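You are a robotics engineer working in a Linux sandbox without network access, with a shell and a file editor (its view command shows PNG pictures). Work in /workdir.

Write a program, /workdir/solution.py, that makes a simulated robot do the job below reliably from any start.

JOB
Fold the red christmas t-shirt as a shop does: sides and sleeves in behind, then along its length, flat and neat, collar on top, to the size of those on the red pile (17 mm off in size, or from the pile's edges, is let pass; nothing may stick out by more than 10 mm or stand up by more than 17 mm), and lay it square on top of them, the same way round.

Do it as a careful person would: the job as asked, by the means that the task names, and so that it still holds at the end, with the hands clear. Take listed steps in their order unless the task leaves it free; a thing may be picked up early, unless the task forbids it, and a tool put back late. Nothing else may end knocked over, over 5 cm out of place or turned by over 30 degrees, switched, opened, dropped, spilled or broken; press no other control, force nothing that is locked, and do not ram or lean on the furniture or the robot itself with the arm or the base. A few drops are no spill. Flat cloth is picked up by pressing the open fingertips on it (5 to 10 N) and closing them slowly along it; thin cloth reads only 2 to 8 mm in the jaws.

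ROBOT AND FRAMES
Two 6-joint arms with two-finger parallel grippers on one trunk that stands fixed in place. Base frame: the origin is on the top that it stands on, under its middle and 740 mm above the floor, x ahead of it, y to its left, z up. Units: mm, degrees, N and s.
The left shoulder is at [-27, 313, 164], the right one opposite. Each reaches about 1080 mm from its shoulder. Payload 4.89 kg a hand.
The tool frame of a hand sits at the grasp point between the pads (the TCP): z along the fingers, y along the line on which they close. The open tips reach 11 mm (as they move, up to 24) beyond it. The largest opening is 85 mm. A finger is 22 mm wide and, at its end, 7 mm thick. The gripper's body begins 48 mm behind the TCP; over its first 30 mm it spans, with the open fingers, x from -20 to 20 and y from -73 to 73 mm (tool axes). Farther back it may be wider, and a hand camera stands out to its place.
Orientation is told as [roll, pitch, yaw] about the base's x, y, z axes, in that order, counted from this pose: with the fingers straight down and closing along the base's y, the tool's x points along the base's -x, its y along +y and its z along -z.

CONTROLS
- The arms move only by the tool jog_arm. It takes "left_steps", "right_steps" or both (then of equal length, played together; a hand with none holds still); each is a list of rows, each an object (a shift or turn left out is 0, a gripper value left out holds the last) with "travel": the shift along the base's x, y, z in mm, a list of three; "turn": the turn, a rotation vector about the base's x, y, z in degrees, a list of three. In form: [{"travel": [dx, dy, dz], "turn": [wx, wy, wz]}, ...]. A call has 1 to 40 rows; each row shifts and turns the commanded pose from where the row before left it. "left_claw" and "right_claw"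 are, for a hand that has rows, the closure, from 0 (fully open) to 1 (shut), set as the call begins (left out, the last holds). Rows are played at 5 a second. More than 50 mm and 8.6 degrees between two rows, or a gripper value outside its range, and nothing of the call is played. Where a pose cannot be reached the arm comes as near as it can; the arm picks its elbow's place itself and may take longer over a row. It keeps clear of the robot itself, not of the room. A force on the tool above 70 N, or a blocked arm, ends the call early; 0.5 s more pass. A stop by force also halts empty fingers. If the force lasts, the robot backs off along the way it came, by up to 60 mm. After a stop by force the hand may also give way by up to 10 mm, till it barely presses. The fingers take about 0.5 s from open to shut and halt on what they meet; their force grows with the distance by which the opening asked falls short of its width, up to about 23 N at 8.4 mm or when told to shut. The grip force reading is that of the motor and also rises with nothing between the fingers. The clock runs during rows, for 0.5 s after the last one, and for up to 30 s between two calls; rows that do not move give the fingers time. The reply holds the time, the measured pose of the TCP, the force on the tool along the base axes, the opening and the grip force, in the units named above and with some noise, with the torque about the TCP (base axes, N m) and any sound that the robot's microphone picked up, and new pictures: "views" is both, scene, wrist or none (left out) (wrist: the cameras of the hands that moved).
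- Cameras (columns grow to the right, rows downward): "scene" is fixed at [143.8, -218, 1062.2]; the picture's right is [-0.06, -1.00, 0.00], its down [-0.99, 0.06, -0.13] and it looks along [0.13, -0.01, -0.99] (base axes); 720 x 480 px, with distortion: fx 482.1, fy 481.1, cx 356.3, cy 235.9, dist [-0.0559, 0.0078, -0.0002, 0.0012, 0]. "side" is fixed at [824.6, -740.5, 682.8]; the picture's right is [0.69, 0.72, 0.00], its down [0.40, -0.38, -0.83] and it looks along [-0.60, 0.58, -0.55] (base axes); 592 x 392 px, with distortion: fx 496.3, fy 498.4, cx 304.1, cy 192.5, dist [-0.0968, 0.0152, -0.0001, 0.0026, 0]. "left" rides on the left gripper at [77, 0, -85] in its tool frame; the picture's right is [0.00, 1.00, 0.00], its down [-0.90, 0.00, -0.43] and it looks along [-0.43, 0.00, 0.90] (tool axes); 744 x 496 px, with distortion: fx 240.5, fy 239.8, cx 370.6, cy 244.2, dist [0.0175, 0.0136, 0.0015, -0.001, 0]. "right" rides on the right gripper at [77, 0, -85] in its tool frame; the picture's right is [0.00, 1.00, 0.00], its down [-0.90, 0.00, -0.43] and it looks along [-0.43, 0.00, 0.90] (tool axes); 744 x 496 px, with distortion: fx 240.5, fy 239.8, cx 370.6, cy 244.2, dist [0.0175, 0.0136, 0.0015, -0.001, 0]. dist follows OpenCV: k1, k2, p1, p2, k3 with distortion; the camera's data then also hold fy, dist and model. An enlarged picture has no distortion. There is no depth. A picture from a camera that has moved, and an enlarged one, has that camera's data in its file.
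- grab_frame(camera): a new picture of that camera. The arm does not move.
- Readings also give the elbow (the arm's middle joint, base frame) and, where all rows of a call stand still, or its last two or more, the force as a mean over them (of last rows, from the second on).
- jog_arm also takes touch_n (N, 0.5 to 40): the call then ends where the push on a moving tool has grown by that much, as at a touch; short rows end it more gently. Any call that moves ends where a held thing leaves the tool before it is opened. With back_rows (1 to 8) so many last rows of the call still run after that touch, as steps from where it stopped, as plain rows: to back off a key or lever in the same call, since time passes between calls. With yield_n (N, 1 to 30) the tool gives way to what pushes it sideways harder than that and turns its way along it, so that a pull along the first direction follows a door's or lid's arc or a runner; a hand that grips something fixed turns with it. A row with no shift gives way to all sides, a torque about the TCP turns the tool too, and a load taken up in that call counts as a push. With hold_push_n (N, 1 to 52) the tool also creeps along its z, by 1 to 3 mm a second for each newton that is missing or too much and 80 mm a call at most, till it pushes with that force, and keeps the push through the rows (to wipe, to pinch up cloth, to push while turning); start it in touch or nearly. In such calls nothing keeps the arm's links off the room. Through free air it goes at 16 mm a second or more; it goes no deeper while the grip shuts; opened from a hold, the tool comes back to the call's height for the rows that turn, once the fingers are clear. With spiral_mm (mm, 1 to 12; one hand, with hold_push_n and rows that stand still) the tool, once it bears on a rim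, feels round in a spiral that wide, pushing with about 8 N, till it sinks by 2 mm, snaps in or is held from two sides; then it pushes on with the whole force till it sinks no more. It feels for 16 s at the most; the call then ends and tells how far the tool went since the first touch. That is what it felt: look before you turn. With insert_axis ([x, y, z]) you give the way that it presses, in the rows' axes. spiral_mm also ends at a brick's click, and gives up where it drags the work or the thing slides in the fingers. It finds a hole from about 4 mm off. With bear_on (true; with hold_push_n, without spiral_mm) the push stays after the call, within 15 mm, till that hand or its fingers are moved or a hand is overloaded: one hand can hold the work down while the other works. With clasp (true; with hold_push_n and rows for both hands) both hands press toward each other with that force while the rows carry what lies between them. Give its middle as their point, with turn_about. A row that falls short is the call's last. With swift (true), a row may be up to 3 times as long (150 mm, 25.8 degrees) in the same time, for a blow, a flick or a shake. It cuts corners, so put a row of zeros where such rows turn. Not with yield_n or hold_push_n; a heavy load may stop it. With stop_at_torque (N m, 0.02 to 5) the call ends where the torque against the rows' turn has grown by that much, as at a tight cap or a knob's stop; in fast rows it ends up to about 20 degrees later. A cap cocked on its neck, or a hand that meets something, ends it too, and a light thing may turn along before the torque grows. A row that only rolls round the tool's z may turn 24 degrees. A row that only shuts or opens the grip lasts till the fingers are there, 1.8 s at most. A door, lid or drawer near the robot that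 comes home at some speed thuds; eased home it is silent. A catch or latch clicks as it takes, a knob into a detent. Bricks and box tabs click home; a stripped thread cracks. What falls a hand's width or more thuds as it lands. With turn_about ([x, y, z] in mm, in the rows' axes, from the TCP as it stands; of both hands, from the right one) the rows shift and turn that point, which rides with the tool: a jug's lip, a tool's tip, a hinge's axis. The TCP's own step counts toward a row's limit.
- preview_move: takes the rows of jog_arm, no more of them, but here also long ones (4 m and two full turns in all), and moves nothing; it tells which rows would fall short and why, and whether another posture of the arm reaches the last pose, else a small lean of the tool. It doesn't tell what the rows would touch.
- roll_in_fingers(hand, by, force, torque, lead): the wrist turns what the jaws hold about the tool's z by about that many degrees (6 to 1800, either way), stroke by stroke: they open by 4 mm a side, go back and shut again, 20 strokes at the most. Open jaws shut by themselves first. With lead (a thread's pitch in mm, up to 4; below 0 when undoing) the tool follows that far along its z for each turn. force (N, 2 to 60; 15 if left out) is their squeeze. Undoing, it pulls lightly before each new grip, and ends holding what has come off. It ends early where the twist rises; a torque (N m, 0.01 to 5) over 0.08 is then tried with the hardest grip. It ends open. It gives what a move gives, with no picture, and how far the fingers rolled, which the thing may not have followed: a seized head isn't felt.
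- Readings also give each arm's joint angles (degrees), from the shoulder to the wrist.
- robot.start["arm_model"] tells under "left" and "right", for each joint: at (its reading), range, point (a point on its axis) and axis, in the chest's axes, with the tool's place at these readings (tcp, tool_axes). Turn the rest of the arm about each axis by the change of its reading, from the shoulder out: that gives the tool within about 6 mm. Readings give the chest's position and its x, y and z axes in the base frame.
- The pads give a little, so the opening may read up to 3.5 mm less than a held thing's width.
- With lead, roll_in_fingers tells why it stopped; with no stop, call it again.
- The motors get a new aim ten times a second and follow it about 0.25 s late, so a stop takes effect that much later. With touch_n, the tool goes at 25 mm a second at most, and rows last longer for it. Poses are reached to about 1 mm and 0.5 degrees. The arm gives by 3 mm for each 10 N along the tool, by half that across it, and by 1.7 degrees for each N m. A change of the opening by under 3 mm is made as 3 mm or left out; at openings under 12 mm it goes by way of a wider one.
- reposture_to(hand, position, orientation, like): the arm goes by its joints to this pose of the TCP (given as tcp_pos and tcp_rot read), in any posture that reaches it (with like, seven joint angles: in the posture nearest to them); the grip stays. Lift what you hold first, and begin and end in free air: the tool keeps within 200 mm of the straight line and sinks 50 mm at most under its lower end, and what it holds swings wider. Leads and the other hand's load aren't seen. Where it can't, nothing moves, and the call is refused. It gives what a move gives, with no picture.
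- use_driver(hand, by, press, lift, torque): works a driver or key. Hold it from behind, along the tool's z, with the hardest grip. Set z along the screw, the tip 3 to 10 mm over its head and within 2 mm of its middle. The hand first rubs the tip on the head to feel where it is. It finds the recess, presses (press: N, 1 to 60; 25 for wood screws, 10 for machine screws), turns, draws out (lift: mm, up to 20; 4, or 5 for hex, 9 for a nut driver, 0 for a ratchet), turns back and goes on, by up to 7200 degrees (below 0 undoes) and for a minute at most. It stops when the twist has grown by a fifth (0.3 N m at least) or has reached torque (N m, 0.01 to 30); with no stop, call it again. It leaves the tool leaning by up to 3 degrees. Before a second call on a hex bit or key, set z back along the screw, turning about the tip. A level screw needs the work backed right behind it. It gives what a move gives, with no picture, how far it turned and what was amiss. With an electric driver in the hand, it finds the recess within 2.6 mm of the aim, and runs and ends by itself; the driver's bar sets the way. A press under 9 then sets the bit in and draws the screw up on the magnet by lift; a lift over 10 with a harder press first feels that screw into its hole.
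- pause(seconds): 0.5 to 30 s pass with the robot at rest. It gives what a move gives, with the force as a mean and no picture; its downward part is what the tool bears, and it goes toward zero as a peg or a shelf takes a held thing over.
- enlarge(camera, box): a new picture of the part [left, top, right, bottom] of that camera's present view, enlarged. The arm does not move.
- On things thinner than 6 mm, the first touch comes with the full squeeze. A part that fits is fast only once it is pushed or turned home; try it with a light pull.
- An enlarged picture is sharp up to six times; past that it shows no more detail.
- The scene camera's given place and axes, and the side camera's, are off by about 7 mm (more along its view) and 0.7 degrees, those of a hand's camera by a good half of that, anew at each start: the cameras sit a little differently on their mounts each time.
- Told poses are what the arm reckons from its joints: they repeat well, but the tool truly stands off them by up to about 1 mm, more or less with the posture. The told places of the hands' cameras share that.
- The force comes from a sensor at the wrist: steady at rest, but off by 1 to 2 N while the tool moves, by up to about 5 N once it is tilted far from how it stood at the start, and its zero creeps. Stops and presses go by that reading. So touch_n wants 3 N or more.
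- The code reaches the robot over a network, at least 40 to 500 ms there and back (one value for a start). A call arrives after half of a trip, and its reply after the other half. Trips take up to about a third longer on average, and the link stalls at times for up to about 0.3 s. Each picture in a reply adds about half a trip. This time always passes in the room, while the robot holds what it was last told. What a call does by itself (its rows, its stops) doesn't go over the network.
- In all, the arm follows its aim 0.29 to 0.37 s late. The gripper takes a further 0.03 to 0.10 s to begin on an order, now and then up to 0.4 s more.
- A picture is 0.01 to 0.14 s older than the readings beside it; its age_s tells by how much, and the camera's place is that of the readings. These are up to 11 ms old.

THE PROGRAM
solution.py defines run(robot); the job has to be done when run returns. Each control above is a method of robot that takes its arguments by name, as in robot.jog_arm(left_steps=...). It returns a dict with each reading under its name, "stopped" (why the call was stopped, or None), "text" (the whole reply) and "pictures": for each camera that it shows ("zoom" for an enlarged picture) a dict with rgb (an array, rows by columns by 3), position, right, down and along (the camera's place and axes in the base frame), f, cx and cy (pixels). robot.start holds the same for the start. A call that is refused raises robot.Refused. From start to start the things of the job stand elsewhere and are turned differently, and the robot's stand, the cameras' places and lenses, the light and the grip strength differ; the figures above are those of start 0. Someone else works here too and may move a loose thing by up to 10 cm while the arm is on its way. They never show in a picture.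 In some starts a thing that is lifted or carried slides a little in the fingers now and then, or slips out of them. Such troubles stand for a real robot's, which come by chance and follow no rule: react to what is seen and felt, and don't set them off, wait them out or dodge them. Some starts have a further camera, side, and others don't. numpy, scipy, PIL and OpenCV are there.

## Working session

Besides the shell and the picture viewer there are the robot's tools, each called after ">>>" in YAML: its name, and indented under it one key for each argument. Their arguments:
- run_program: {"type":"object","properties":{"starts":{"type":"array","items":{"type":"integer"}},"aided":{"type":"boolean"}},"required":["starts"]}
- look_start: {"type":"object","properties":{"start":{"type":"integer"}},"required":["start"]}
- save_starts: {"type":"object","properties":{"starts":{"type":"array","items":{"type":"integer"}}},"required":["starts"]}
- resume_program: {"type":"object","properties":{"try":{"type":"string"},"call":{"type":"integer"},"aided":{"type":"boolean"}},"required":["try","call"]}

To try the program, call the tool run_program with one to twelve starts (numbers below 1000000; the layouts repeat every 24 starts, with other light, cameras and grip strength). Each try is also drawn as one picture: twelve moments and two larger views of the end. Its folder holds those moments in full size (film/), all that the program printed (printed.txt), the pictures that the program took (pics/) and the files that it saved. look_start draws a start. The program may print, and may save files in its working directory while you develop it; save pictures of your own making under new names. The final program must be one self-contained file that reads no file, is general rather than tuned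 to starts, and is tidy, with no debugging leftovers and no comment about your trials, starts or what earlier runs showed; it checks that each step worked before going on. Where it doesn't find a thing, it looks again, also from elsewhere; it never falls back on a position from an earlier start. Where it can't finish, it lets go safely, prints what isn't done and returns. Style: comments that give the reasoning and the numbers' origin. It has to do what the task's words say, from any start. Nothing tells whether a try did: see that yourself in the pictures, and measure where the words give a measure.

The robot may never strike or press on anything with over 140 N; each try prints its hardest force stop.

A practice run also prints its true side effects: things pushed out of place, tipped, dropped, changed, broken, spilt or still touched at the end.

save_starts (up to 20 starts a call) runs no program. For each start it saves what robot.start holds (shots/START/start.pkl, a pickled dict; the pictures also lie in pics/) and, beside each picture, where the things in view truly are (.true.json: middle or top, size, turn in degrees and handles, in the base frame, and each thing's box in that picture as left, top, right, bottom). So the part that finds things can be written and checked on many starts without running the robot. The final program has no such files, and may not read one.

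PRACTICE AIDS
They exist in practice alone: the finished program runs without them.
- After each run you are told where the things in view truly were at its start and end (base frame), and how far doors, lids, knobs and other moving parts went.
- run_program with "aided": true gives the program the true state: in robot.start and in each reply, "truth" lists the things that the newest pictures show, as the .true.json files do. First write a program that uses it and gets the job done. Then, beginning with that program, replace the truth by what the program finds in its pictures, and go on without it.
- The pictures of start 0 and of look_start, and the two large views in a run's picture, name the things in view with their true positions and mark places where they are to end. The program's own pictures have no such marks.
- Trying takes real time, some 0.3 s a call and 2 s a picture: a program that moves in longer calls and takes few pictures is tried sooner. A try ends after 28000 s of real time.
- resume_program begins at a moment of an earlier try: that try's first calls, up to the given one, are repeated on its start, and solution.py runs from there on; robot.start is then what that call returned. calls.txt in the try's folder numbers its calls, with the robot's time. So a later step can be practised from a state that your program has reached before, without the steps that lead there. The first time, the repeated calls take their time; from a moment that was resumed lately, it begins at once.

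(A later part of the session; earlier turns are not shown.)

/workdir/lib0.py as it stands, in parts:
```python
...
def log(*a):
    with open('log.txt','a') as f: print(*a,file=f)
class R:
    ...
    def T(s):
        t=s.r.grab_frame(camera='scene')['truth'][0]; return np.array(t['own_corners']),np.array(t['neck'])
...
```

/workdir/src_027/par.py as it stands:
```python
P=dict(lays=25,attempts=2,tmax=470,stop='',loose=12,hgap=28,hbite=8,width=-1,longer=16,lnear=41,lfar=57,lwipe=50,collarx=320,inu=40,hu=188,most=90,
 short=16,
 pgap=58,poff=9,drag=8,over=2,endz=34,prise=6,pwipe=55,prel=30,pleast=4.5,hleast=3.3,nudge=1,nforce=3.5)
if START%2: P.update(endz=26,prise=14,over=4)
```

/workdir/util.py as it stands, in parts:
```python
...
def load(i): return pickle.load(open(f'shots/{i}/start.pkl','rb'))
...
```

View /workdir/v/m.png

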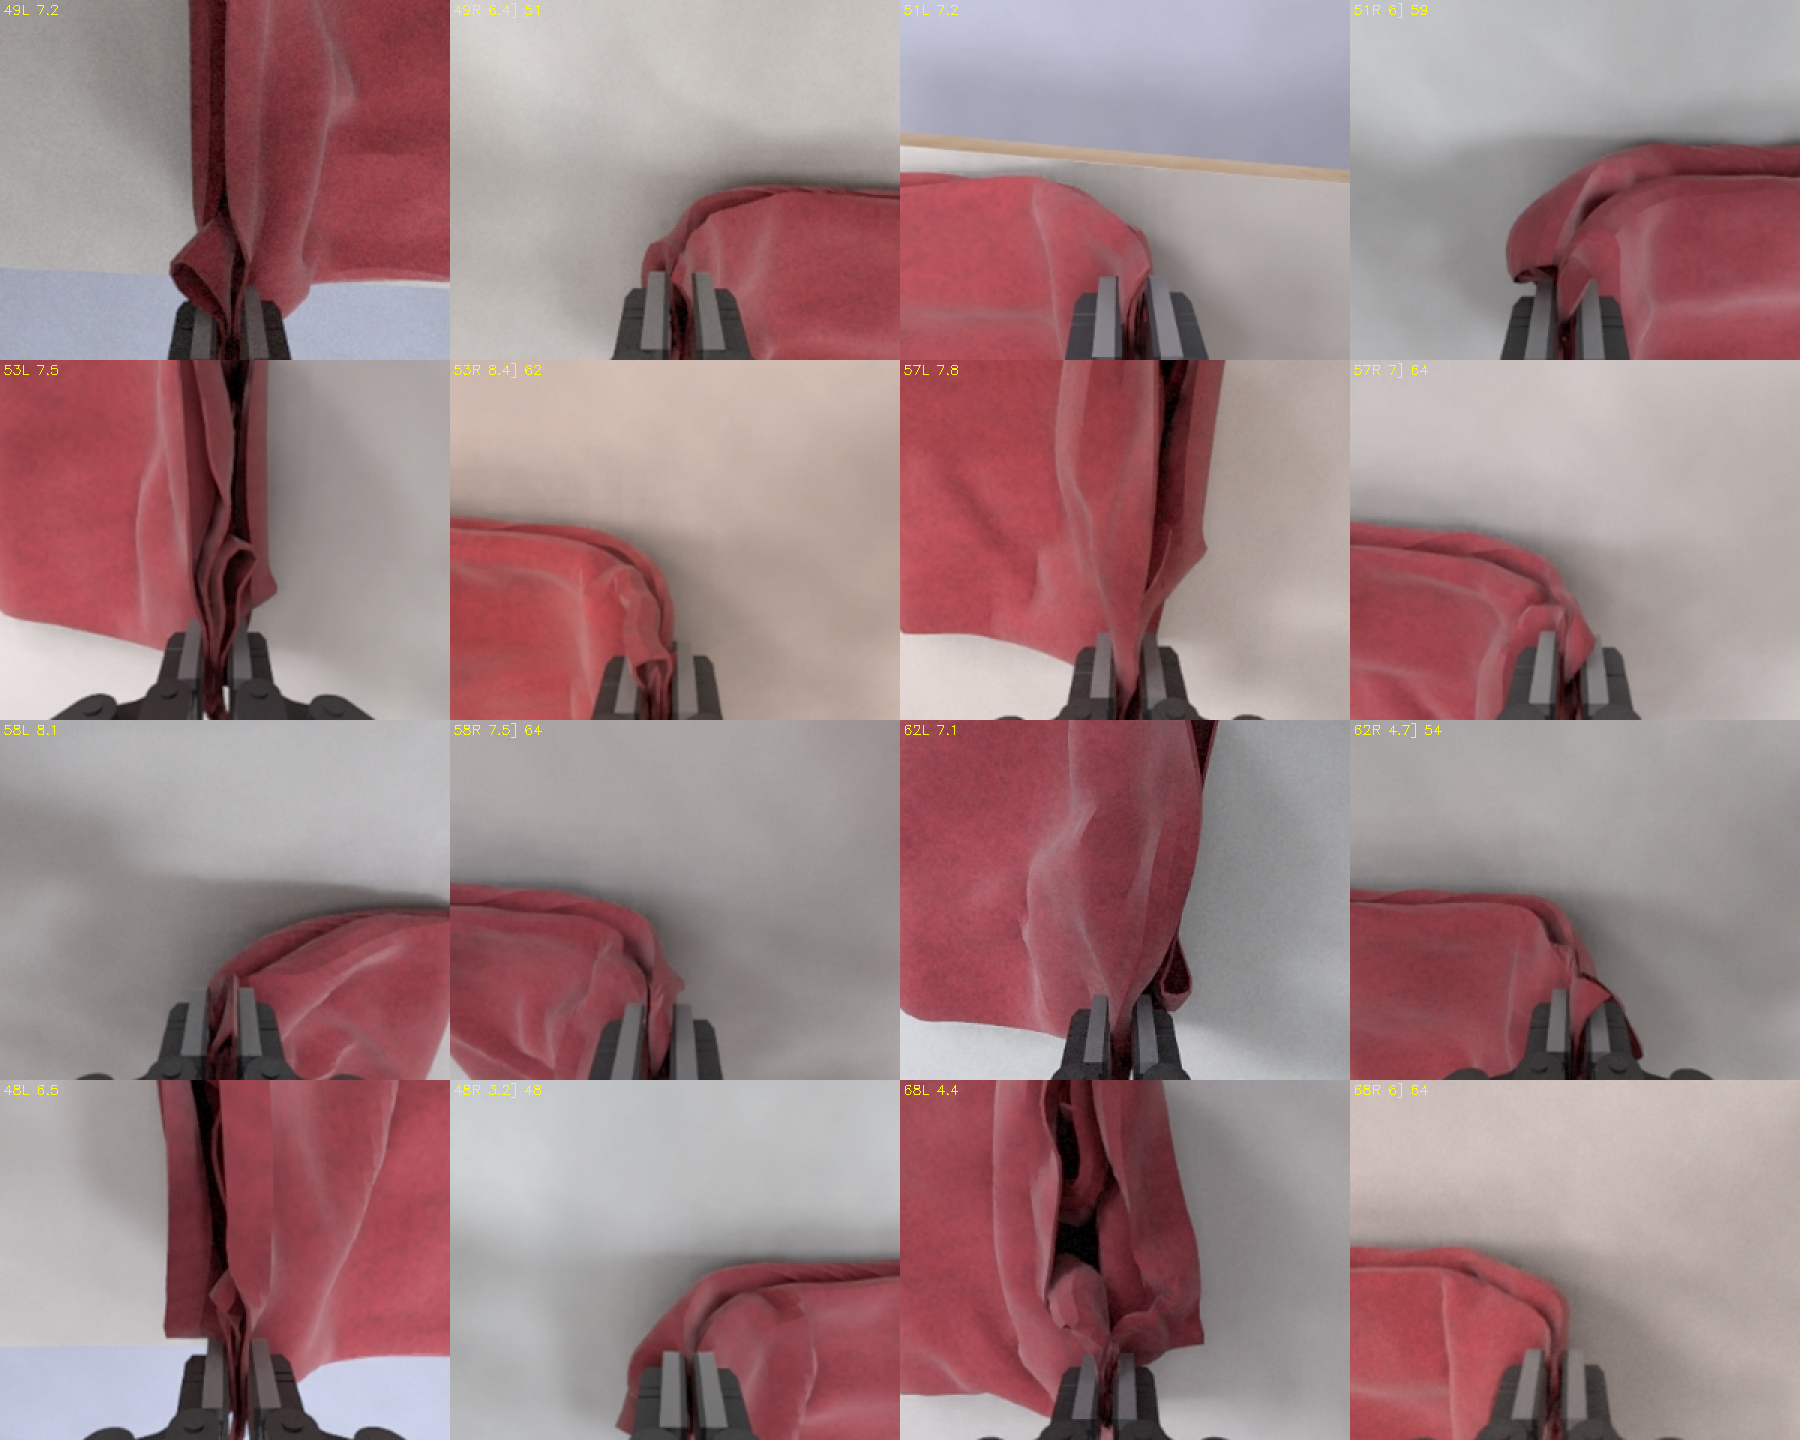

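```bash
cd /workdir; for d in runs/02[0-6]_start*; do echo -n "$(basename $d) $(tail -1 $d/calls.txt | cut -d' ' -f2) $(grep ^real $d/log.txt | cut -d' ' -f2); "; done | fold -w 200; echo; grep -n hold_push -B3 -A3 lib0.py | cut -c1-200 | head -30; for k in 53 57 58 68; do python3 - $k <<'EOF'
import sys,re,pickle,numpy as np
k=sys.argv[1]; L=open(f'runs/028_start{k}/log.txt').read().split('\n'); T=pickle.load(open(f'runs/028_start{k}/table.pkl','rb')); o=T['pile'][0].mean(0); a=T['pile'][1]; R=np.array([[a[1],-a[0]],a]).T
print('==',k)
for i,l in enumerate(L):
    if l.startswith('smooth'): print(' '.join(l.split()[:3]))
    if l.startswith('   smooth/drag') and not L[i-2].startswith('   smooth/drag'):
        for j in (i-1,i+1):
            t=re.findall(r'\[(-?[0-9.]+), (-?[0-9.]+), (-?[0-9.]+)\]',L[j]); print('   ',re.findall(r'F\[[^]]*\]',L[j-1]),[((np.array(q[:2],float)-o)@R).round().astype(int).tolist() for q in t])
EOF
done | sed 's/, /,/g'
```

```text
020_start0 340.1 1929.7; 020_start1 419.0 2264.5; 020_start10 405.0 2044.1; 020_start12 424.3 2351.0; 020_start13 411.9 1975.7; 020_start15 451.9 2303.4; 020_start17 414.4 2242.8; 020_start19 407.0 19
99.5; 020_start22 424.7 2141.7; 020_start3 406.1 2167.1; 020_start8 355.6 1866.7; 020_start9 414.9 2166.6; 021_start0  0.0; 021_start1  0.0; 021_start10  0.0; 021_start13 34.2 39.2; 021_start15  0.0; 
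021_start17  0.0; 021_start18  0.0; 021_start22  0.0; 021_start23 28.1 35.6; 021_start3  0.0; 021_start8  0.0; 021_start9  0.0; 022_start0 34.6 49.5; 022_start1 32.0 50.2; 022_start10  24.3; 022_start
15 22.7 34.9; 022_start17 26.5 36.9; 022_start18 27.6 33.5; 022_start22 33.7 35.8; 022_start3 44.0 59.1; 022_start4 36.1 50.6; 022_start7 40.0 66.9; 022_start8 26.0 34.5; 022_start9 25.9 32.5; 023_sta
rt0 278.4 1068.3; 023_start1 360.6 1375.5; 023_start13 410.8 1555.3; 023_start14 555.1 1941.3; 023_start19 384.6 1534.5; 023_start2 300.7 923.4; 023_start20 338.6 1399.9; 023_start21 405.1 1767.9; 023
_start23 388.2 1437.8; 023_start4 387.8 1928.5; 023_start5 343.9 1420.2; 023_start9 413.5 1657.6; 024_start0 348.0 1799.4; 024_start1 413.4 1937.5; 024_start14 368.2 1724.9; 024_start16 344.3 1762.8; 
024_start18 336.7 1663.5; 024_start19 413.3 2007.2; 024_start2 304.9 1546.0; 024_start20 421.1 2063.7; 024_start4 337.7 1527.2; 024_start5 355.8 1794.5; 024_start6 367.1 1842.2; 024_start8 321.1 1627.
2; 025_start0 12.6 ; 026_start1 12.7 ; 
73-        """each: (xy, yaw)"""
74-        G={h:g for h,g in (('left',left),('right',right)) if g is not None}
75-        s.path(**{h:[([*g[0],110],[0,0,g[1]]),[*g[0],27]] for h,g in G.items()},**{h+'_claw':op for h in G})
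76:        s.call(**{h+'_steps':[{}]*3 for h in G},hold_push_n=push)
77:        s.call(**{h+'_steps':[{}]*2 for h in G},**{h+'_claw':1 for h in G},hold_push_n=push,**({'views':views} if views else {}))
78-    def release(s,*hs,op=.6):
79-        s.call(**{h+'_steps':[{}] for h in hs},**{h+'_claw':op for h in hs})
80-    def look(s,h,x,y,z=380):
== 53
smooth -52 40
    ['F[0,0,4]','F[0,0,6]'] [[-27,94],[36,99],[75,29],[-42,23],[13,87]]
    ['F[-2,-2,0]','F[1,0,2]'] [[-26,134],[42,111],[70,35],[-52,63],[6,101]]
smooth 52 40
    ['F[1,0,3]','F[0,-1,5]'] [[-21,132],[44,112],[70,35],[-53,62],[8,100]]
    ['F[-31,-17,3]','F[29,17,0]'] [[-29,137],[38,135],[72,58],[-51,72],[1,128]]
smooth 0 85
    ['F[1,0,2]','F[-1,-1,6]'] [[-29,138],[51,132],[81,76],[-46,75],[-6,125]]
    ['F[0,0,-1]','F[1,0,5]'] [[-32,140],[57,147],[81,119],[-43,131],[-10,161]]
== 57
smooth -52 40
    ['F[0,1,3]','F[1,0,6]'] [[-37,98],[28,115],[-7,41],[-53,60],[6,106]]
    ['F[-20,-3,1]','F[18,4,4]'] [[-34,106],[31,120],[-7,49],[-49,82],[12,120]]
smooth 52 40
smooth 0 85
    ['F[-1,1,3]','F[-1,0,7]'] [[-34,106],[32,121],[-10,51],[-51,97],[26,130]]
    ['F[0,2,-2]','F[-2,0,6]'] [[-34,104],[31,122],[-12,55],[-51,95],[24,126]]
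== 58
smooth 0 85
    ['F[0,0,2]','F[-3,1,6]'] [[-24,122],[20,101],[-7,46],[-49,63],[22,112]]
    ['F[0,0,0]','F[-1,0,4]'] [[-23,122],[21,101],[-8,47],[-49,64],[26,113]]
smooth -58 0
    ['F[4,2,4]','F[-4,-1,6]'] [[-24,123],[20,101],[-8,47],[-49,64],[25,113]]
    ['F[0,-1,0]','F[0,0,-1]'] [[-12,131],[26,115],[-11,70],[-48,100],[33,129]]
smooth 58 0
    ['F[0,-1,3]','F[-2,0,7]'] [[-14,134],[27,116],[-10,70],[-43,105],[34,131]]
    ['F[0,0,0]','F[-1,-1,7]'] [[-25,145],[17,142],[-14,102],[-50,122],[20,141]]
== 68
smooth 0 85
    ['F[6,7,3]','F[-7,-4,5]'] [[-43,63],[33,57],[60,26],[-84,22],[30,89]]
    ['F[-6,0,0]','F[4,0,4]'] [[-44,70],[34,61],[58,53],[-79,25],[35,152]]
smooth -58 0
    ['F[1,1,3]','F[-1,1,5]'] [[-46,71],[34,61],[60,61],[-81,29],[30,151]]
    ['F[0,0,0]','F[0,1,6]'] [[-46,71],[34,61],[60,61],[-83,29],[30,150]]
smooth 58 0
    ['F[5,4,2]','F[-7,0,8]'] [[-45,70],[34,61],[61,62],[-83,30],[30,151]]
    ['F[-1,1,0]','F[0,0,4]'] [[-46,71],[34,61],[61,62],[-83,30],[27,148]]tail: cannot open 'runs/021_start0/calls.txt' for reading: No such file or directory
tail: cannot open 'runs/021_start1/calls.txt' for reading: No such file or directory
tail: cannot open 'runs/021_start10/calls.txt' for reading: No such file or directory
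tail: cannot open 'runs/021_start15/calls.txt' for reading: No such file or directory
tail: cannot open 'runs/021_start17/calls.txt' for reading: No such file or directory
tail: cannot open 'runs/021_start18/calls.txt' for reading: No such file or directory
tail: cannot open 'runs/021_start22/calls.txt' for reading: No such file or directory
tail: cannot open 'runs/021_start3/calls.txt' for reading: No such file or directory
tail: cannot open 'runs/021_start8/calls.txt' for reading: No such file or directory
tail: cannot open 'runs/021_start9/calls.txt' for reading: No such file or directory
tail: cannot open 'runs/022_start10/calls.txt' for reading: No such file or directory
grep: runs/025_start0/log.txt: No such file or directory
grep: runs/026_start1/log.txt: No such file or directory
```

```bash
cd /workdir; grep -E "^(TROUBLE|spread|ready|tip|tail|span|hem |snap)" runs/028_start56/log.txt | cut -c1-110; echo; grep -E "^(TROUBLE|spread|ready|span|hem )" runs/028_start61/log.txt | cut -c1-110 | sed -n 9,30p;  grep -E "^(ready|half|slide)" runs/028_start67/log.txt | cut -c1-150
```

```text
snap 1 pile top 73.0
snap 2 shirt top 73.0
ready? 0.05 0.19 [-108.6, 46.1] 29.2 False
spread 0.19 False False False []
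tip [211, 252.3] [0.2, -0.98]
snap 3 tail top 282.0
tail [336, 139.8] [0.56, 0.83]
span 439.9
snap 4 shirt top 43.0
ready? 0.28 0.33 [297.4, -79.8] 102.9 False
spread 0.33 False False True [0]
span 280.5
snap 5 shirt top 41.0
ready? 0.32 0.27 [558.7, 106.9] 164.2 False
spread 0.27 False True False []
hem -111.4 68.6 -10 [1, 0] [330, -75] [0.17, 0.98]
span 211.5
snap 6 shirt top 45.0
ready? 0.38 0.36 [356.7, -126.4] 108.7 False
spread 0.36 False True False []
hem 3.3 3.3 -10 [0, 1] [330, -75] [0.17, 0.98]
span 237.1
snap 7 shirt top 39.0
ready? 0.26 0.3 [610.1, 83.3] -179.3 False
spread 0.3 False True False []
hem -4.8 -4.8 -10 [0, 1] [330, -75] [0.17, 0.98]
span 317.2
snap 8 shirt top 33.0
ready? 0.34 0.34 [587.9, 35.5] 169.4 False
spread 0.34 False True False []
hem 1.65 1.65 -10 [0, 1] [330, -75] [0.17, 0.98]
span 319.6
snap 9 shirt top 33.0
ready? 0.33 0.33 [583.1, 29.2] 168.2 False
spread 0.33 False True False []
hem 74.8 74.8 -10 [0, 1] [330, -75] [0.17, 0.98]
span 271.0
snap 10 shirt top 45.0
ready? 0.28 0.35 [608.3, -45.9] 143.8 False
spread 0.32 False True False []
hem 0.35 0.35 -10 [0, 1] [330, -75] [0.17, 0.98]
span 279.2
snap 11 shirt top 41.0
ready? 0.32 0.41 [606.2, -53.6] 142.4 False
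spread 0.37 False True False []
hem 1.89 1.89 -10 [0, 1] [330, -75] [0.17, 0.98]
span 290.0

TROUBLE the shirt's tail is not to be seen ['lay_by_tail:1261']
ready? 0.34 0.25 [246.5, 199.2] 10.5 False
spread 0.16 False False False []
span 472.5
ready? 0.14 0.27 [22.6, 19.4] 42.1 False
spread 0.27 False False True [0]
span 455.4
ready? 0.42 0.25 [351.6, 206.3] -169.0 False
spread 0.25 False False False []
span 485.7
ready? 0.17 0.3 [19, 320.4] -48.7 False
spread 0.3 False False True [1]
span 414.5
ready? 0.48 0.29 [411.6, 164.6] -178.5 False
spread 0.29 False True False []
hem -101.3 78.7 -10 [1, 0] [256.5, -20.4] [0.14, 0.99]
span 290.8
ready? 0.18 0.26 [501.5, -72.9] 163.1 False
ready? 0.55 0.3 [438.8, -120.8] 177.5 False
ready? 0.84 0.81 [276.4, 96.7] -80.9 False
slide [-20, 9, -92, 7] 40.0
half [-2.4, 0.9] 2.5 [163, 160, 161, 163, 156, 158, 157, 155, 200, 213, 209, 171, 121]
```

```bash
cd /workdir && ls && wc -l src/*.py && cat build.sh && cat src/par.py src/dev.py src/z_dev.py
```

```text
arm.py
build.sh
coll.py
dbg.py
dry.sh
ds.py
e1.py
e10.py
e11.py
e12.py
e13.py
e2.py
e3.py
e4.py
e5.py
e6.py
e7.py
e8.py
e9.py
e_.py
ed.py
fake.py
fit.pkl
fit0.py
fit1.py
fit2.py
last.sh
lg.py
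lib0.py
lib1.py
lib2.py
mont.py
pics
rep.sh
runs
sheet.py
shots
solution.py
solution_024.py
src
src_018
src_020
src_023
src_024
src_027
start0
t1.py
t10.py
t11.py
t12.py
t13.py
t14.py
t15.py
t16.py
t17.py
t18.py
t19.py
t2.py
t20.py
t21.py
t22.py
t23.py
t24.py
t3.py
t4.py
t5.py
t6.py
t7.py
t8.py
t9.py
tr.sh
util.py
v
    54 src/a_head.py
   205 src/b_arm.py
   288 src/c_move.py
   320 src/d_see.py
    56 src/dev.py
   170 src/e_table.py
   289 src/f_spread.py
   285 src/g_fold.py
   195 src/g_stack.py
    41 src/h_job.py
     4 src/par.py
     7 src/z_dev.py
  1914 total
cd /workdir/src; for f in a_head.py b_arm.py c_move.py d_see.py dev.py par.py e_table.py f_spread.py g_fold.py g_stack.py h_job.py z_dev.py; do cat $f; echo; echo; done > ../solution.py
P=dict(lays=25,attempts=1,tmax=310,stop='',loose=12,hgap=28,hbite=8,width=-1,longer=4,lnear=35,lfar=57,lwipe=50,collarx=320,inu=40,hu=188,most=90,
 short=16,
 poff=7,pbite=22,plean=8,pforce=8.5,over=0,endz=22,prise=10,pwipe=55,prel=30,pleast=5.0,hleast=3.3,aside=7,sforce=3.0,strokes=[[(0,85)],[(-58,0),(58,0)]])
if START%2: P.update(strokes=[[(-52,40),(52,40)],[(0,85)]],over=8)
import os, time, traceback, pickle
START=int(os.getcwd().split('start')[-1]) if 'start' in os.getcwd() else 0
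LAY=START%24; VAR=START//24
def log(*a):
    f1=lambda x:np.round(np.asarray(x,float),2 if np.abs(x).max()<2 else 0 if np.size(x)>3 and np.abs(x).max()>50 else 1).tolist() if isinstance(x,(np.ndarray,float,np.floating)) and np.size(x) else [f'{q.name}:{q.lineno}' for q in x] if isinstance(x,list) and x and hasattr(x[0],'lineno') else tuple(f1(y) for y in x) if isinstance(x,tuple) else x
    with open('log.txt','a') as f: print(*[str(f1(x)).replace('.0,',',').replace('.0]',']') for x in a],file=f)
def trace_reply(s):
    l=s.reply; I=lambda v:str([int(round(x)) for x in v]).replace(' ','')
    names=[f.name for f in traceback.extract_stack()[-7:-1] if f.name not in ('play','move','jog','run','job','shift')]
    log('  ','/'.join(names[-2:]),l['time_s'],*[f"| {I(s.poses[k])} F{I(l[h+'_wrist_force'])} {l[h+'_finger_gap']}/{l[h+'_grip_force']:.0f}" for k,h in enumerate(HANDS)])
    ex=[x for x in l['text'].split('\n') if not x.startswith(('left_','right_','chest','time_s','left joints','right joints','stops so','picture')) and 'as much as was asked' not in x]
    if ex and ex!=['']: log('    !',str(ex)[:260])
    global TRUTH
    for t in l.get('truth') or []:
        if 'own_corners' in t and 'christmas' in t['name']: TRUTH=t; log('    T',t.get('own_corners'),t.get('neck'),t.get('lies_open'),t.get('top_z'))
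TRUTH={}; COUNT=[0]
def snap(name,view,z,c,half,lines=(),dots=()):
    s=half/200; g=np.stack(np.meshgrid(c[0]+half-s*np.arange(400),c[1]+half-s*np.arange(400),indexing='ij'),-1)
    im=cv2.remap(view.picture['rgb'],*(np.float32(v) for v in view.pixels(g,z)),cv2.INTER_CUBIC)[:,:,::-1].copy()
    px=lambda p:np.round((np.array(c)+half-p)/s)[...,::-1].astype(np.int32)
    for l in lines: cv2.polylines(im,[px(l)],True,(255,255,0))
    for p,col in dots: cv2.circle(im,tuple(map(int,px(p))),0,col,-1)
    for k,p in enumerate(TRUTH.get('own_corners',[]) if name=='shirt' else []): cv2.circle(im,tuple(map(int,px(np.array(p[:2])))),4,(0,255,255) if k<2 else (255,255,0),-1)
    cv2.putText(im,f"top {TRUTH.get('top_z')}",(300,392),0,.5,(0,255,255),1)
    COUNT[0]+=1; cv2.imwrite(f's{COUNT[0]:02d}_{name}.png',im); log('snap',COUNT[0],name,'top',TRUTH.get('top_z'))
def snap_sight(s):
    o=s.outline; half=max(170,np.ptp(o,axis=0).max()/2+45)
    dots=[(p,(0,255,0) if e<9 else (255,0,0)) for p,e in zip(s.frame(*PATTERN.T),s.off)] if s.frame else []
    snap(s.name,s.view,s.z,(o.min(0)+o.max(0))/2,half,dots=dots+[(p,(0,255,255)) for p in o[~s.seen]])
def side_zoom(A,name,c,half):
    p=SIDE or A.robot.start['pictures'].get('side')
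    if p is None: return
    X=np.array([*c,20])[:3]-p['position']; z=X@p['along']
    u=p['cx']+p['f']*(X@p['right'])/z; v=p['cy']+p['f']*(X@p['down'])/z; d=half*p['f']/z; H,W=392,592
    try:
        q=A.robot.enlarge(camera='side',box=[int(max(0,u-d)),int(max(0,v-d*.8)),int(min(W,u+d)),int(min(H,v+d*.8))])
        COUNT[0]+=1; cv2.imwrite(f's{COUNT[0]:02d}_z{name}.png',q['pictures']['zoom']['rgb'][:,:,::-1])
    except Exception as e: log('zoom',str(e)[:100])
SIDE=None
class Done(Exception): pass
def save_table(t):
    d={k:v for k,v in t.__dict__.items() if k!='arms'}; d['pile']=(t.pile.corners(),t.pile.axis)
    p=t.arms.robot.start['pictures'].get('side'); d['sidecam']=d.get('sidecam') or (p and {k:v for k,v in p.items() if k!='rgb'})
    pickle.dump(d,open('table.pkl','wb'))
def hand_zoom(A,name):
    side_zoom(A,name,(*A.poses[np.argmax(np.abs(A.poses[:,1])),:2],20),90)
def wrists(A,name,views):
    COUNT[0]+=1; pickle.dump(([v.picture for v in views],A.poses.copy()),open(f'w{COUNT[0]:02d}_{name}.pkl','wb'))
def save_final(table,view):
    COUNT[0]+=1; pickle.dump((view.picture,view.place,view.axes,table.pile.corners(),table.pile.axis,table.top,table.tree),open(f'w{COUNT[0]:02d}_final.pkl','wb'))
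def log_truth(table):
    T=table.arms.robot.grab_frame(camera="scene").get("truth") or []
    s=[t for t in T if 'christmas' in t['name']]; p=sorted([t for t in T if 'folded' in t['name']],key=lambda t:-t['centre'][2])
    if s and p:
        f=Frame(p[0]['centre'][:2],heading(p[0]['yaw']+90.)); c=f.local(np.array(s[0]['corners'],float)[:,:2])
        log("TRUTH corners",c,"thick",s[0]['top_z']-42,"neck",f.local(np.array(s[0]['neck'][:2],float)),"pile err",f.local(table.pile.origin),float(wrap(angle(table.pile.axis)-angle(f.axis))))
_run=run
def run(robot):
    t0=time.time(); c0=time.process_time()
    try: _run(robot)
    except Done: pass
    except Exception as e: log('EXC',traceback.format_exc()[-900:]); print('EXC',str(e)[:150])
    log('real',time.time()-t0,time.process_time()-c0)
```

```bash
cd /workdir && cat src/g_stack.py src/h_job.py
```

```text
# ---------------------------------------------------------------------------
# Stacking
# ---------------------------------------------------------------------------

TOUCHING = (0, 0, 0, 8, 10, 40)


class Stacker:
    """Lays the folded packet on the pile. It lies face down, its hem's half on
    top; `model` is the outline of the strip that it was folded from."""

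    def __init__(self, table, frame, model):
        self.table, self.arms, self.frame, self.model = table, table.arms, frame, model
        self.sight = self.size = self.sides = None

    def measure(self):
        """Find the packet's frame, its size, and the sides of its collar's half."""
        table, model = self.table, self.model
        self.sight = sight = table.shirt(self.frame(0, 115), 250, 14.0, "packet")
        box = Box(sight.outline, self.frame.axis)
        self.frame, self.size = Frame(box(0, -box.size[1] / 2), box.axis), box.size
        over = box.size - table.pile.size
        # The hem's half may lie a little askew and hide the sides of the other.
        top = model[:, 1].max()
        found, share = sight.find(model, model[:, 1] > top - 45, Frame(self.frame(0, box.size[1] - top), box.axis))
        u = self.frame.local(found(*model[np.abs(model[:, 1] - top + 55) < 12].T))[:, 0]
        self.sides = np.array([-edge(sight, self.frame, -1, [box.size[1] - 55])[0], edge(sight, self.frame, 1, [box.size[1] - 55])[0]])
        log("packet", box.size, self.sides, share, np.array([u.min(), u.max()]), *(edge(sight, self.frame, s, np.arange(10, 200, 32)) for s in (-1, 1)))  # DEV
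        snap("packet", sight.view, 14.0, box.origin, 160, [], [(p, (0, 255, 0)) for p in found(*model[model[:, 1] > top - 75].T)])  # DEV
        side_zoom(self.arms, "packet", self.frame(0, 115), 150)  # DEV
        if not (-16 - P["loose"] < over[0] < 26 + P["loose"] and abs(over[1]) < 20 + P["loose"]):
            raise Trouble("the packet is not of the pile's size")
        if share > 0.5:
            self.sides = np.array([max(self.sides[0], u.min()), min(self.sides[1], u.max())])

    def lay(self, deeper):
        """Turn the packet over on to the pile, from where both its corners are in easy reach."""
        table, far = self.table, np.sign(self.frame.right[0])
        self.measure()
        beyond = self.frame(self.sides - (-20, 20), self.size[1])[:, 0].max() - min(table.reach + 4, table.wall - 110)
        if beyond > 0:
            goal = Frame(self.frame(-far * (beyond + 10), 0), self.frame.axis)
            self.frame = slide(self.arms, self.frame, goal, -40 * far, np.array([45.0, 175.0]))
            self.measure()
        self.carry(deeper)

    def way(self, inset, deeper):
        """The hands' way from the packet to the pile, and their opening."""
        table, pile, frame = self.table, self.table.pile, self.frame
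        columns = self.sides + (inset, -inset)
        fold, shoulder = ends(frame.local(self.sight.outline), columns)
        # The hem ends where the strip's length runs out; the fold's bend takes 22 mm of it.
        hem = fold + np.ptp(ends(self.model, columns), axis=0) - (shoulder - fold) - 22
        # One finger stands on the table just off the shoulder, the other well inside the hem.
        gap = np.clip((shoulder - hem).max() + P["poff"] + P["pbite"], 42, 64) + deeper
        held = shoulder + P["poff"] - gap
        log("   holds", fold, shoulder, hem, float(gap))  # DEV
        goal, deep = Frame(pile(0, -self.size[1] / 2), pile.axis), held.mean() + 8
        turn, yaw = wrap(angle(-pile.axis) - angle(frame.axis)), closing(frame.axis)
        top = table.top + 7
        way = [both(frame(columns, held + gap / 2), 0, yaw, P["plean"] * frame.axis, PINCHING)]
        way += [both(frame(columns, w), z, yaw, give=give) for w, z, give in (
            (held - 30, 75, HOLDING), (held - 75, 150, ALOFT), (held - 120, top + deep + 35, ALOFT))]
        way += [both(spanning((frame(0, 60) + goal(0, -25)) / 2, angle(frame.right) + turn / 2, np.ptp(columns)),
                     top + deep + 35, yaw + turn / 2, give=ALOFT)]
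        # The fold touches down a little early, and the hands keep the packet taut from
        # then on. A wrist that leans across the packet swings it aside.
        way += [both(goal(-1.03 * columns, held - deep + along * deep + w), top + up * deep + z, yaw + turn, give=give)
                for along, w, up, z, give in ((0, -18, 1, 30, ALOFT), (0, -8, 1, -3, TOUCHING), (0.25, -4, 0.88, 0, TOUCHING),
                                              (0.65, -4, 0.55, 0, ALOFT), (1, P["over"], 0, P["endz"], HOLDING))]
        return way, gap

    def plan(self, deeper):
        """A way that the robot's own check passes. Beside an arm's base there
        is little room, and the hands may have to hold nearer together."""
        arms = self.arms
        for inset, margin in ((19, 14), (19, 26), (30, 14), (30, 26), (30, 40)):
            way, gap = self.way(inset, deeper)
            choices = [c for behind in (False, True) for c in arms.choices(way, gap, None, True, margin, behind)]
            for choice in sorted(choices, key=lambda c: c.cost)[:3]:
                with contextlib.suppress(Trouble):
                    if arms.in_reach([*arms.approach(choice), *choice.way[1:, :, :6]]):
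                        log("carry", inset, margin, int(choice.cost), *[f.local(f.origin + choice.way[k, :, 4:6]).round().astype(int).tolist() for k, f in ((0, Frame((0, 0), -self.frame.axis)), (6, self.table.pile), (7, self.table.pile), (8, self.table.pile), (9, self.table.pile))])  # DEV
                        return choice
        raise Trouble("there is no free way to the pile")

    def pick_up(self, choice):
        """Take the packet by its corners at the collar, through both its halves, so that it hangs closed."""
        arms, axis, way = self.arms, self.frame.axis, choice.way[:, :, :6].copy()
        arms.press(choice, 0, P["pforce"])
        log("   torque", [np.round(arms.reading(h, "wrist_torque")[:2] @ self.frame.right, 2) for h in (0, 1)])  # DEV
        arms.sweep(choice.hands, choice.gap, -axis)
        way[0], first = arms.poses, [arms.reading(h, "finger_gap").item() for h in (0, 1)]
        if arms.holds(P["pleast"]):
            arms.play(way[1:2], step=25, rest=2)
        log("behind", first, [arms.reading(h, "finger_gap").item() for h in (0, 1)], int(choice.gap))  # DEV
        wrists(self.arms, "lift", [self.table.view(hand) for hand in (0, 1)])  # DEV
        # Both halves together read over 5 mm; one alone reads less.
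        if not arms.holds(P["pleast"]):
            arms.play([way[0] + (0, 0, 16, 0, 0, 0)], step=25)
            arms.release(60 * axis)
            raise Missed("the fingers caught only one half of the packet")

    def swing(self):
        """How far to the side of the pile's tree the packet's lies, as the holding hands' cameras show it."""
        table, sights = self.table, []
        place, z = table.pile(0, -55), table.top + 32
        views = [table.view(hand) for hand in (0, 1)]
        for view in views:
            sights += [(view, tree) for tree in view.trees(z) if length(tree - place) < 70
                       and view.shows(tree + 25 * heading(np.arange(0.0, 360, 45)), z).all()]
            snap("swing", view, z, table.pile.origin, 160, [table.pile.corners()])  # DEV
        wrists(self.arms, "swing", views)  # DEV
        if not sights:
            return 0.0
        # The tree is found to 2 mm, and its height is known to 8 mm.
        best = optimize.least_squares(lambda x: np.concatenate(
            [(view.onto(tree, z, x[2]) - x[:2]) / 2 for view, tree in sights] + [(x[2:] - z) / 8]), np.r_[place, z]).x
        log("swing", table.pile.local(best[:2]) - table.pile.local(table.tree), float(best[2]), [table.pile.local(tree).round().tolist() for _, tree in sights])  # DEV
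        return table.pile.local(best[:2])[0]

    def carry(self, deeper):
        """Lay the packet face up on the pile, fold first."""
        arms, pile, choice = self.arms, self.table.pile, self.plan(deeper)
        way = choice.way.copy()
        way[-1, :, 2] += [lowest(pose, 0) for pose in way[-1]]
        self.pick_up(choice)
        arms.play(way[2:6, :, :6], step=35, rest=2)
        arms.check_hold(P["hleast"])
        side_zoom(arms, "hang", (*pile(0, -100), 140), 170)  # DEV
        arms.play(way[6:, :, :6], step=25, rest=1)
        for _ in range(2):
            aside = self.swing()
            side_zoom(arms, "held", (*pile.origin, 50), 150)  # DEV
            if abs(aside) < P["aside"]:
                break
            # The packet is lifted the way it came, and its fold put down where it was meant to lie.
            mended = way.copy()
            mended[5:, :, :2] -= np.outer((1.4, 1.4, 1.3, 0.7, 0), aside * pile.right)[:, None]
            try:
                poses = arms.plan(dict(enumerate(zip(*way[8:5:-1], *mended[5:]))))[0]
            except Trouble:
                break
            arms.play(poses[:4], step=30, rest=2)
            arms.play(poses[4:], step=25, rest=1)
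            way = mended
        else:  # DEV
            self.swing()  # DEV
        # Even a newton on the packet would drag it along, so this stroke stays above it.
        arms.release(P["pwipe"] * pile.axis, P["prel"], rise=P["prise"])


def smooth(table, u, gap):
    """One hand holds the packet down, and the other strokes its collar flat."""
    arms, pile = table.arms, table.pile
    way = [both(pile(u, np.array([-45, w])), table.top, closing(pile.right), give=(0, 0, 0, 15, 20, 4 if gap else 15)) for w in (35, 135)]
    choice = arms.choose(way, gap)
    log("smooth", u, gap, int(choice.cost), choice.way[:, :, 3:6].round().astype(int).tolist())  # DEV
    drag(arms, choice, 18, np.array([7, P["sforce"]]))


class Inspection:
    """How the shirt lies on the pile, as seen from straight above."""

    def __init__(self, table):
        pile, z = table.pile, table.top + 14
        view = table.look(pile.origin + (10, 0), 300)
        loops = outlines(view.red(z), 3000)
        if not loops:
            raise Trouble("the pile is not to be seen")
        self.outline = max(loops, key=lambda loop: depth_in(loop, pile.origin))
        local = pile.local(self.outline)
        self.box, self.excess = Box(self.outline, pile.axis), np.r_[-local.min(0), local.max(0)] - np.tile(pile.size / 2, 2)
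        self.trees = [pile.local(tree) - pile.local(table.tree) for tree in view.trees(table.top + 22)]
        log("inspect", self.excess, np.array(self.trees), self.box.size, pile.local(self.box.origin), float(wrap(angle(self.box.axis) - angle(pile.axis))))  # DEV
        snap("final", view, z, pile.origin, 160, [pile.corners(4)])  # DEV
        log_truth(table)  # DEV
        side_zoom(table.arms, "final", (*table.pile.origin, 50), 150)  # DEV
        save_final(table, view)  # DEV

    def face_up(self):
        return any(length(tree) < 45 for tree in self.trees)

    def good(self):
        return self.face_up() and self.excess.max() < 13


def nudge(table, shift):
    """Slide the shirt on the pile under a light press of the open fingers."""
    arms, pile = table.arms, table.pile
    start = pile.origin - shift + 35 * unit(shift)
    log("nudge", pile.local(pile.origin + shift))  # DEV
    choice = arms.choose([[at(place, table.top, closing(across(shift)), give=(0, 0, 0, 40, 15, 2))]
                          for place in (start, start + shift)], 70)
    drag(arms, choice, 22, P["nforce"])
# ---------------------------------------------------------------------------
# The job
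# ---------------------------------------------------------------------------

def job(table, spreader, place):
    sight = spreader.spread(place)
    if P["stop"] == "flat": raise Done  # DEV
    folder = Folder(table, sight)
    stacker = Stacker(table, *persist(folder.fold_length, folder.fold_sides()))
    table.measure_pile()
    persist(stacker.lay)
    seen = Inspection(table)
    for strokes in P["strokes"] if seen.face_up() else ():
        try:
            for u, gap in strokes:
                smooth(table, u, gap)
        except Trouble as why:
            log("TROUBLE", why)
            table.arms.set_down(table.pile.origin)
        seen = Inspection(table)
    return seen.good()


def run(robot):
    arms = Arms(robot)
    table = Table(arms)
    save_table(table)  # DEV
    spreader = Spreader(table)
    place, on_pile = table.place(260, 110), False
    for _ in range(P["attempts"]):
        try:
            if on_pile:
                on_pile, place = False, spreader.take_from_pile()
            if job(table, spreader, place):
                return
            on_pile = True
        except Trouble as why:
            print("Trouble:", why)
            log("TROUBLE", why, traceback.extract_tb(why.__traceback__)[1:][-4:])  # DEV
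            place = table.resting_place()
            arms.set_down(place)
```

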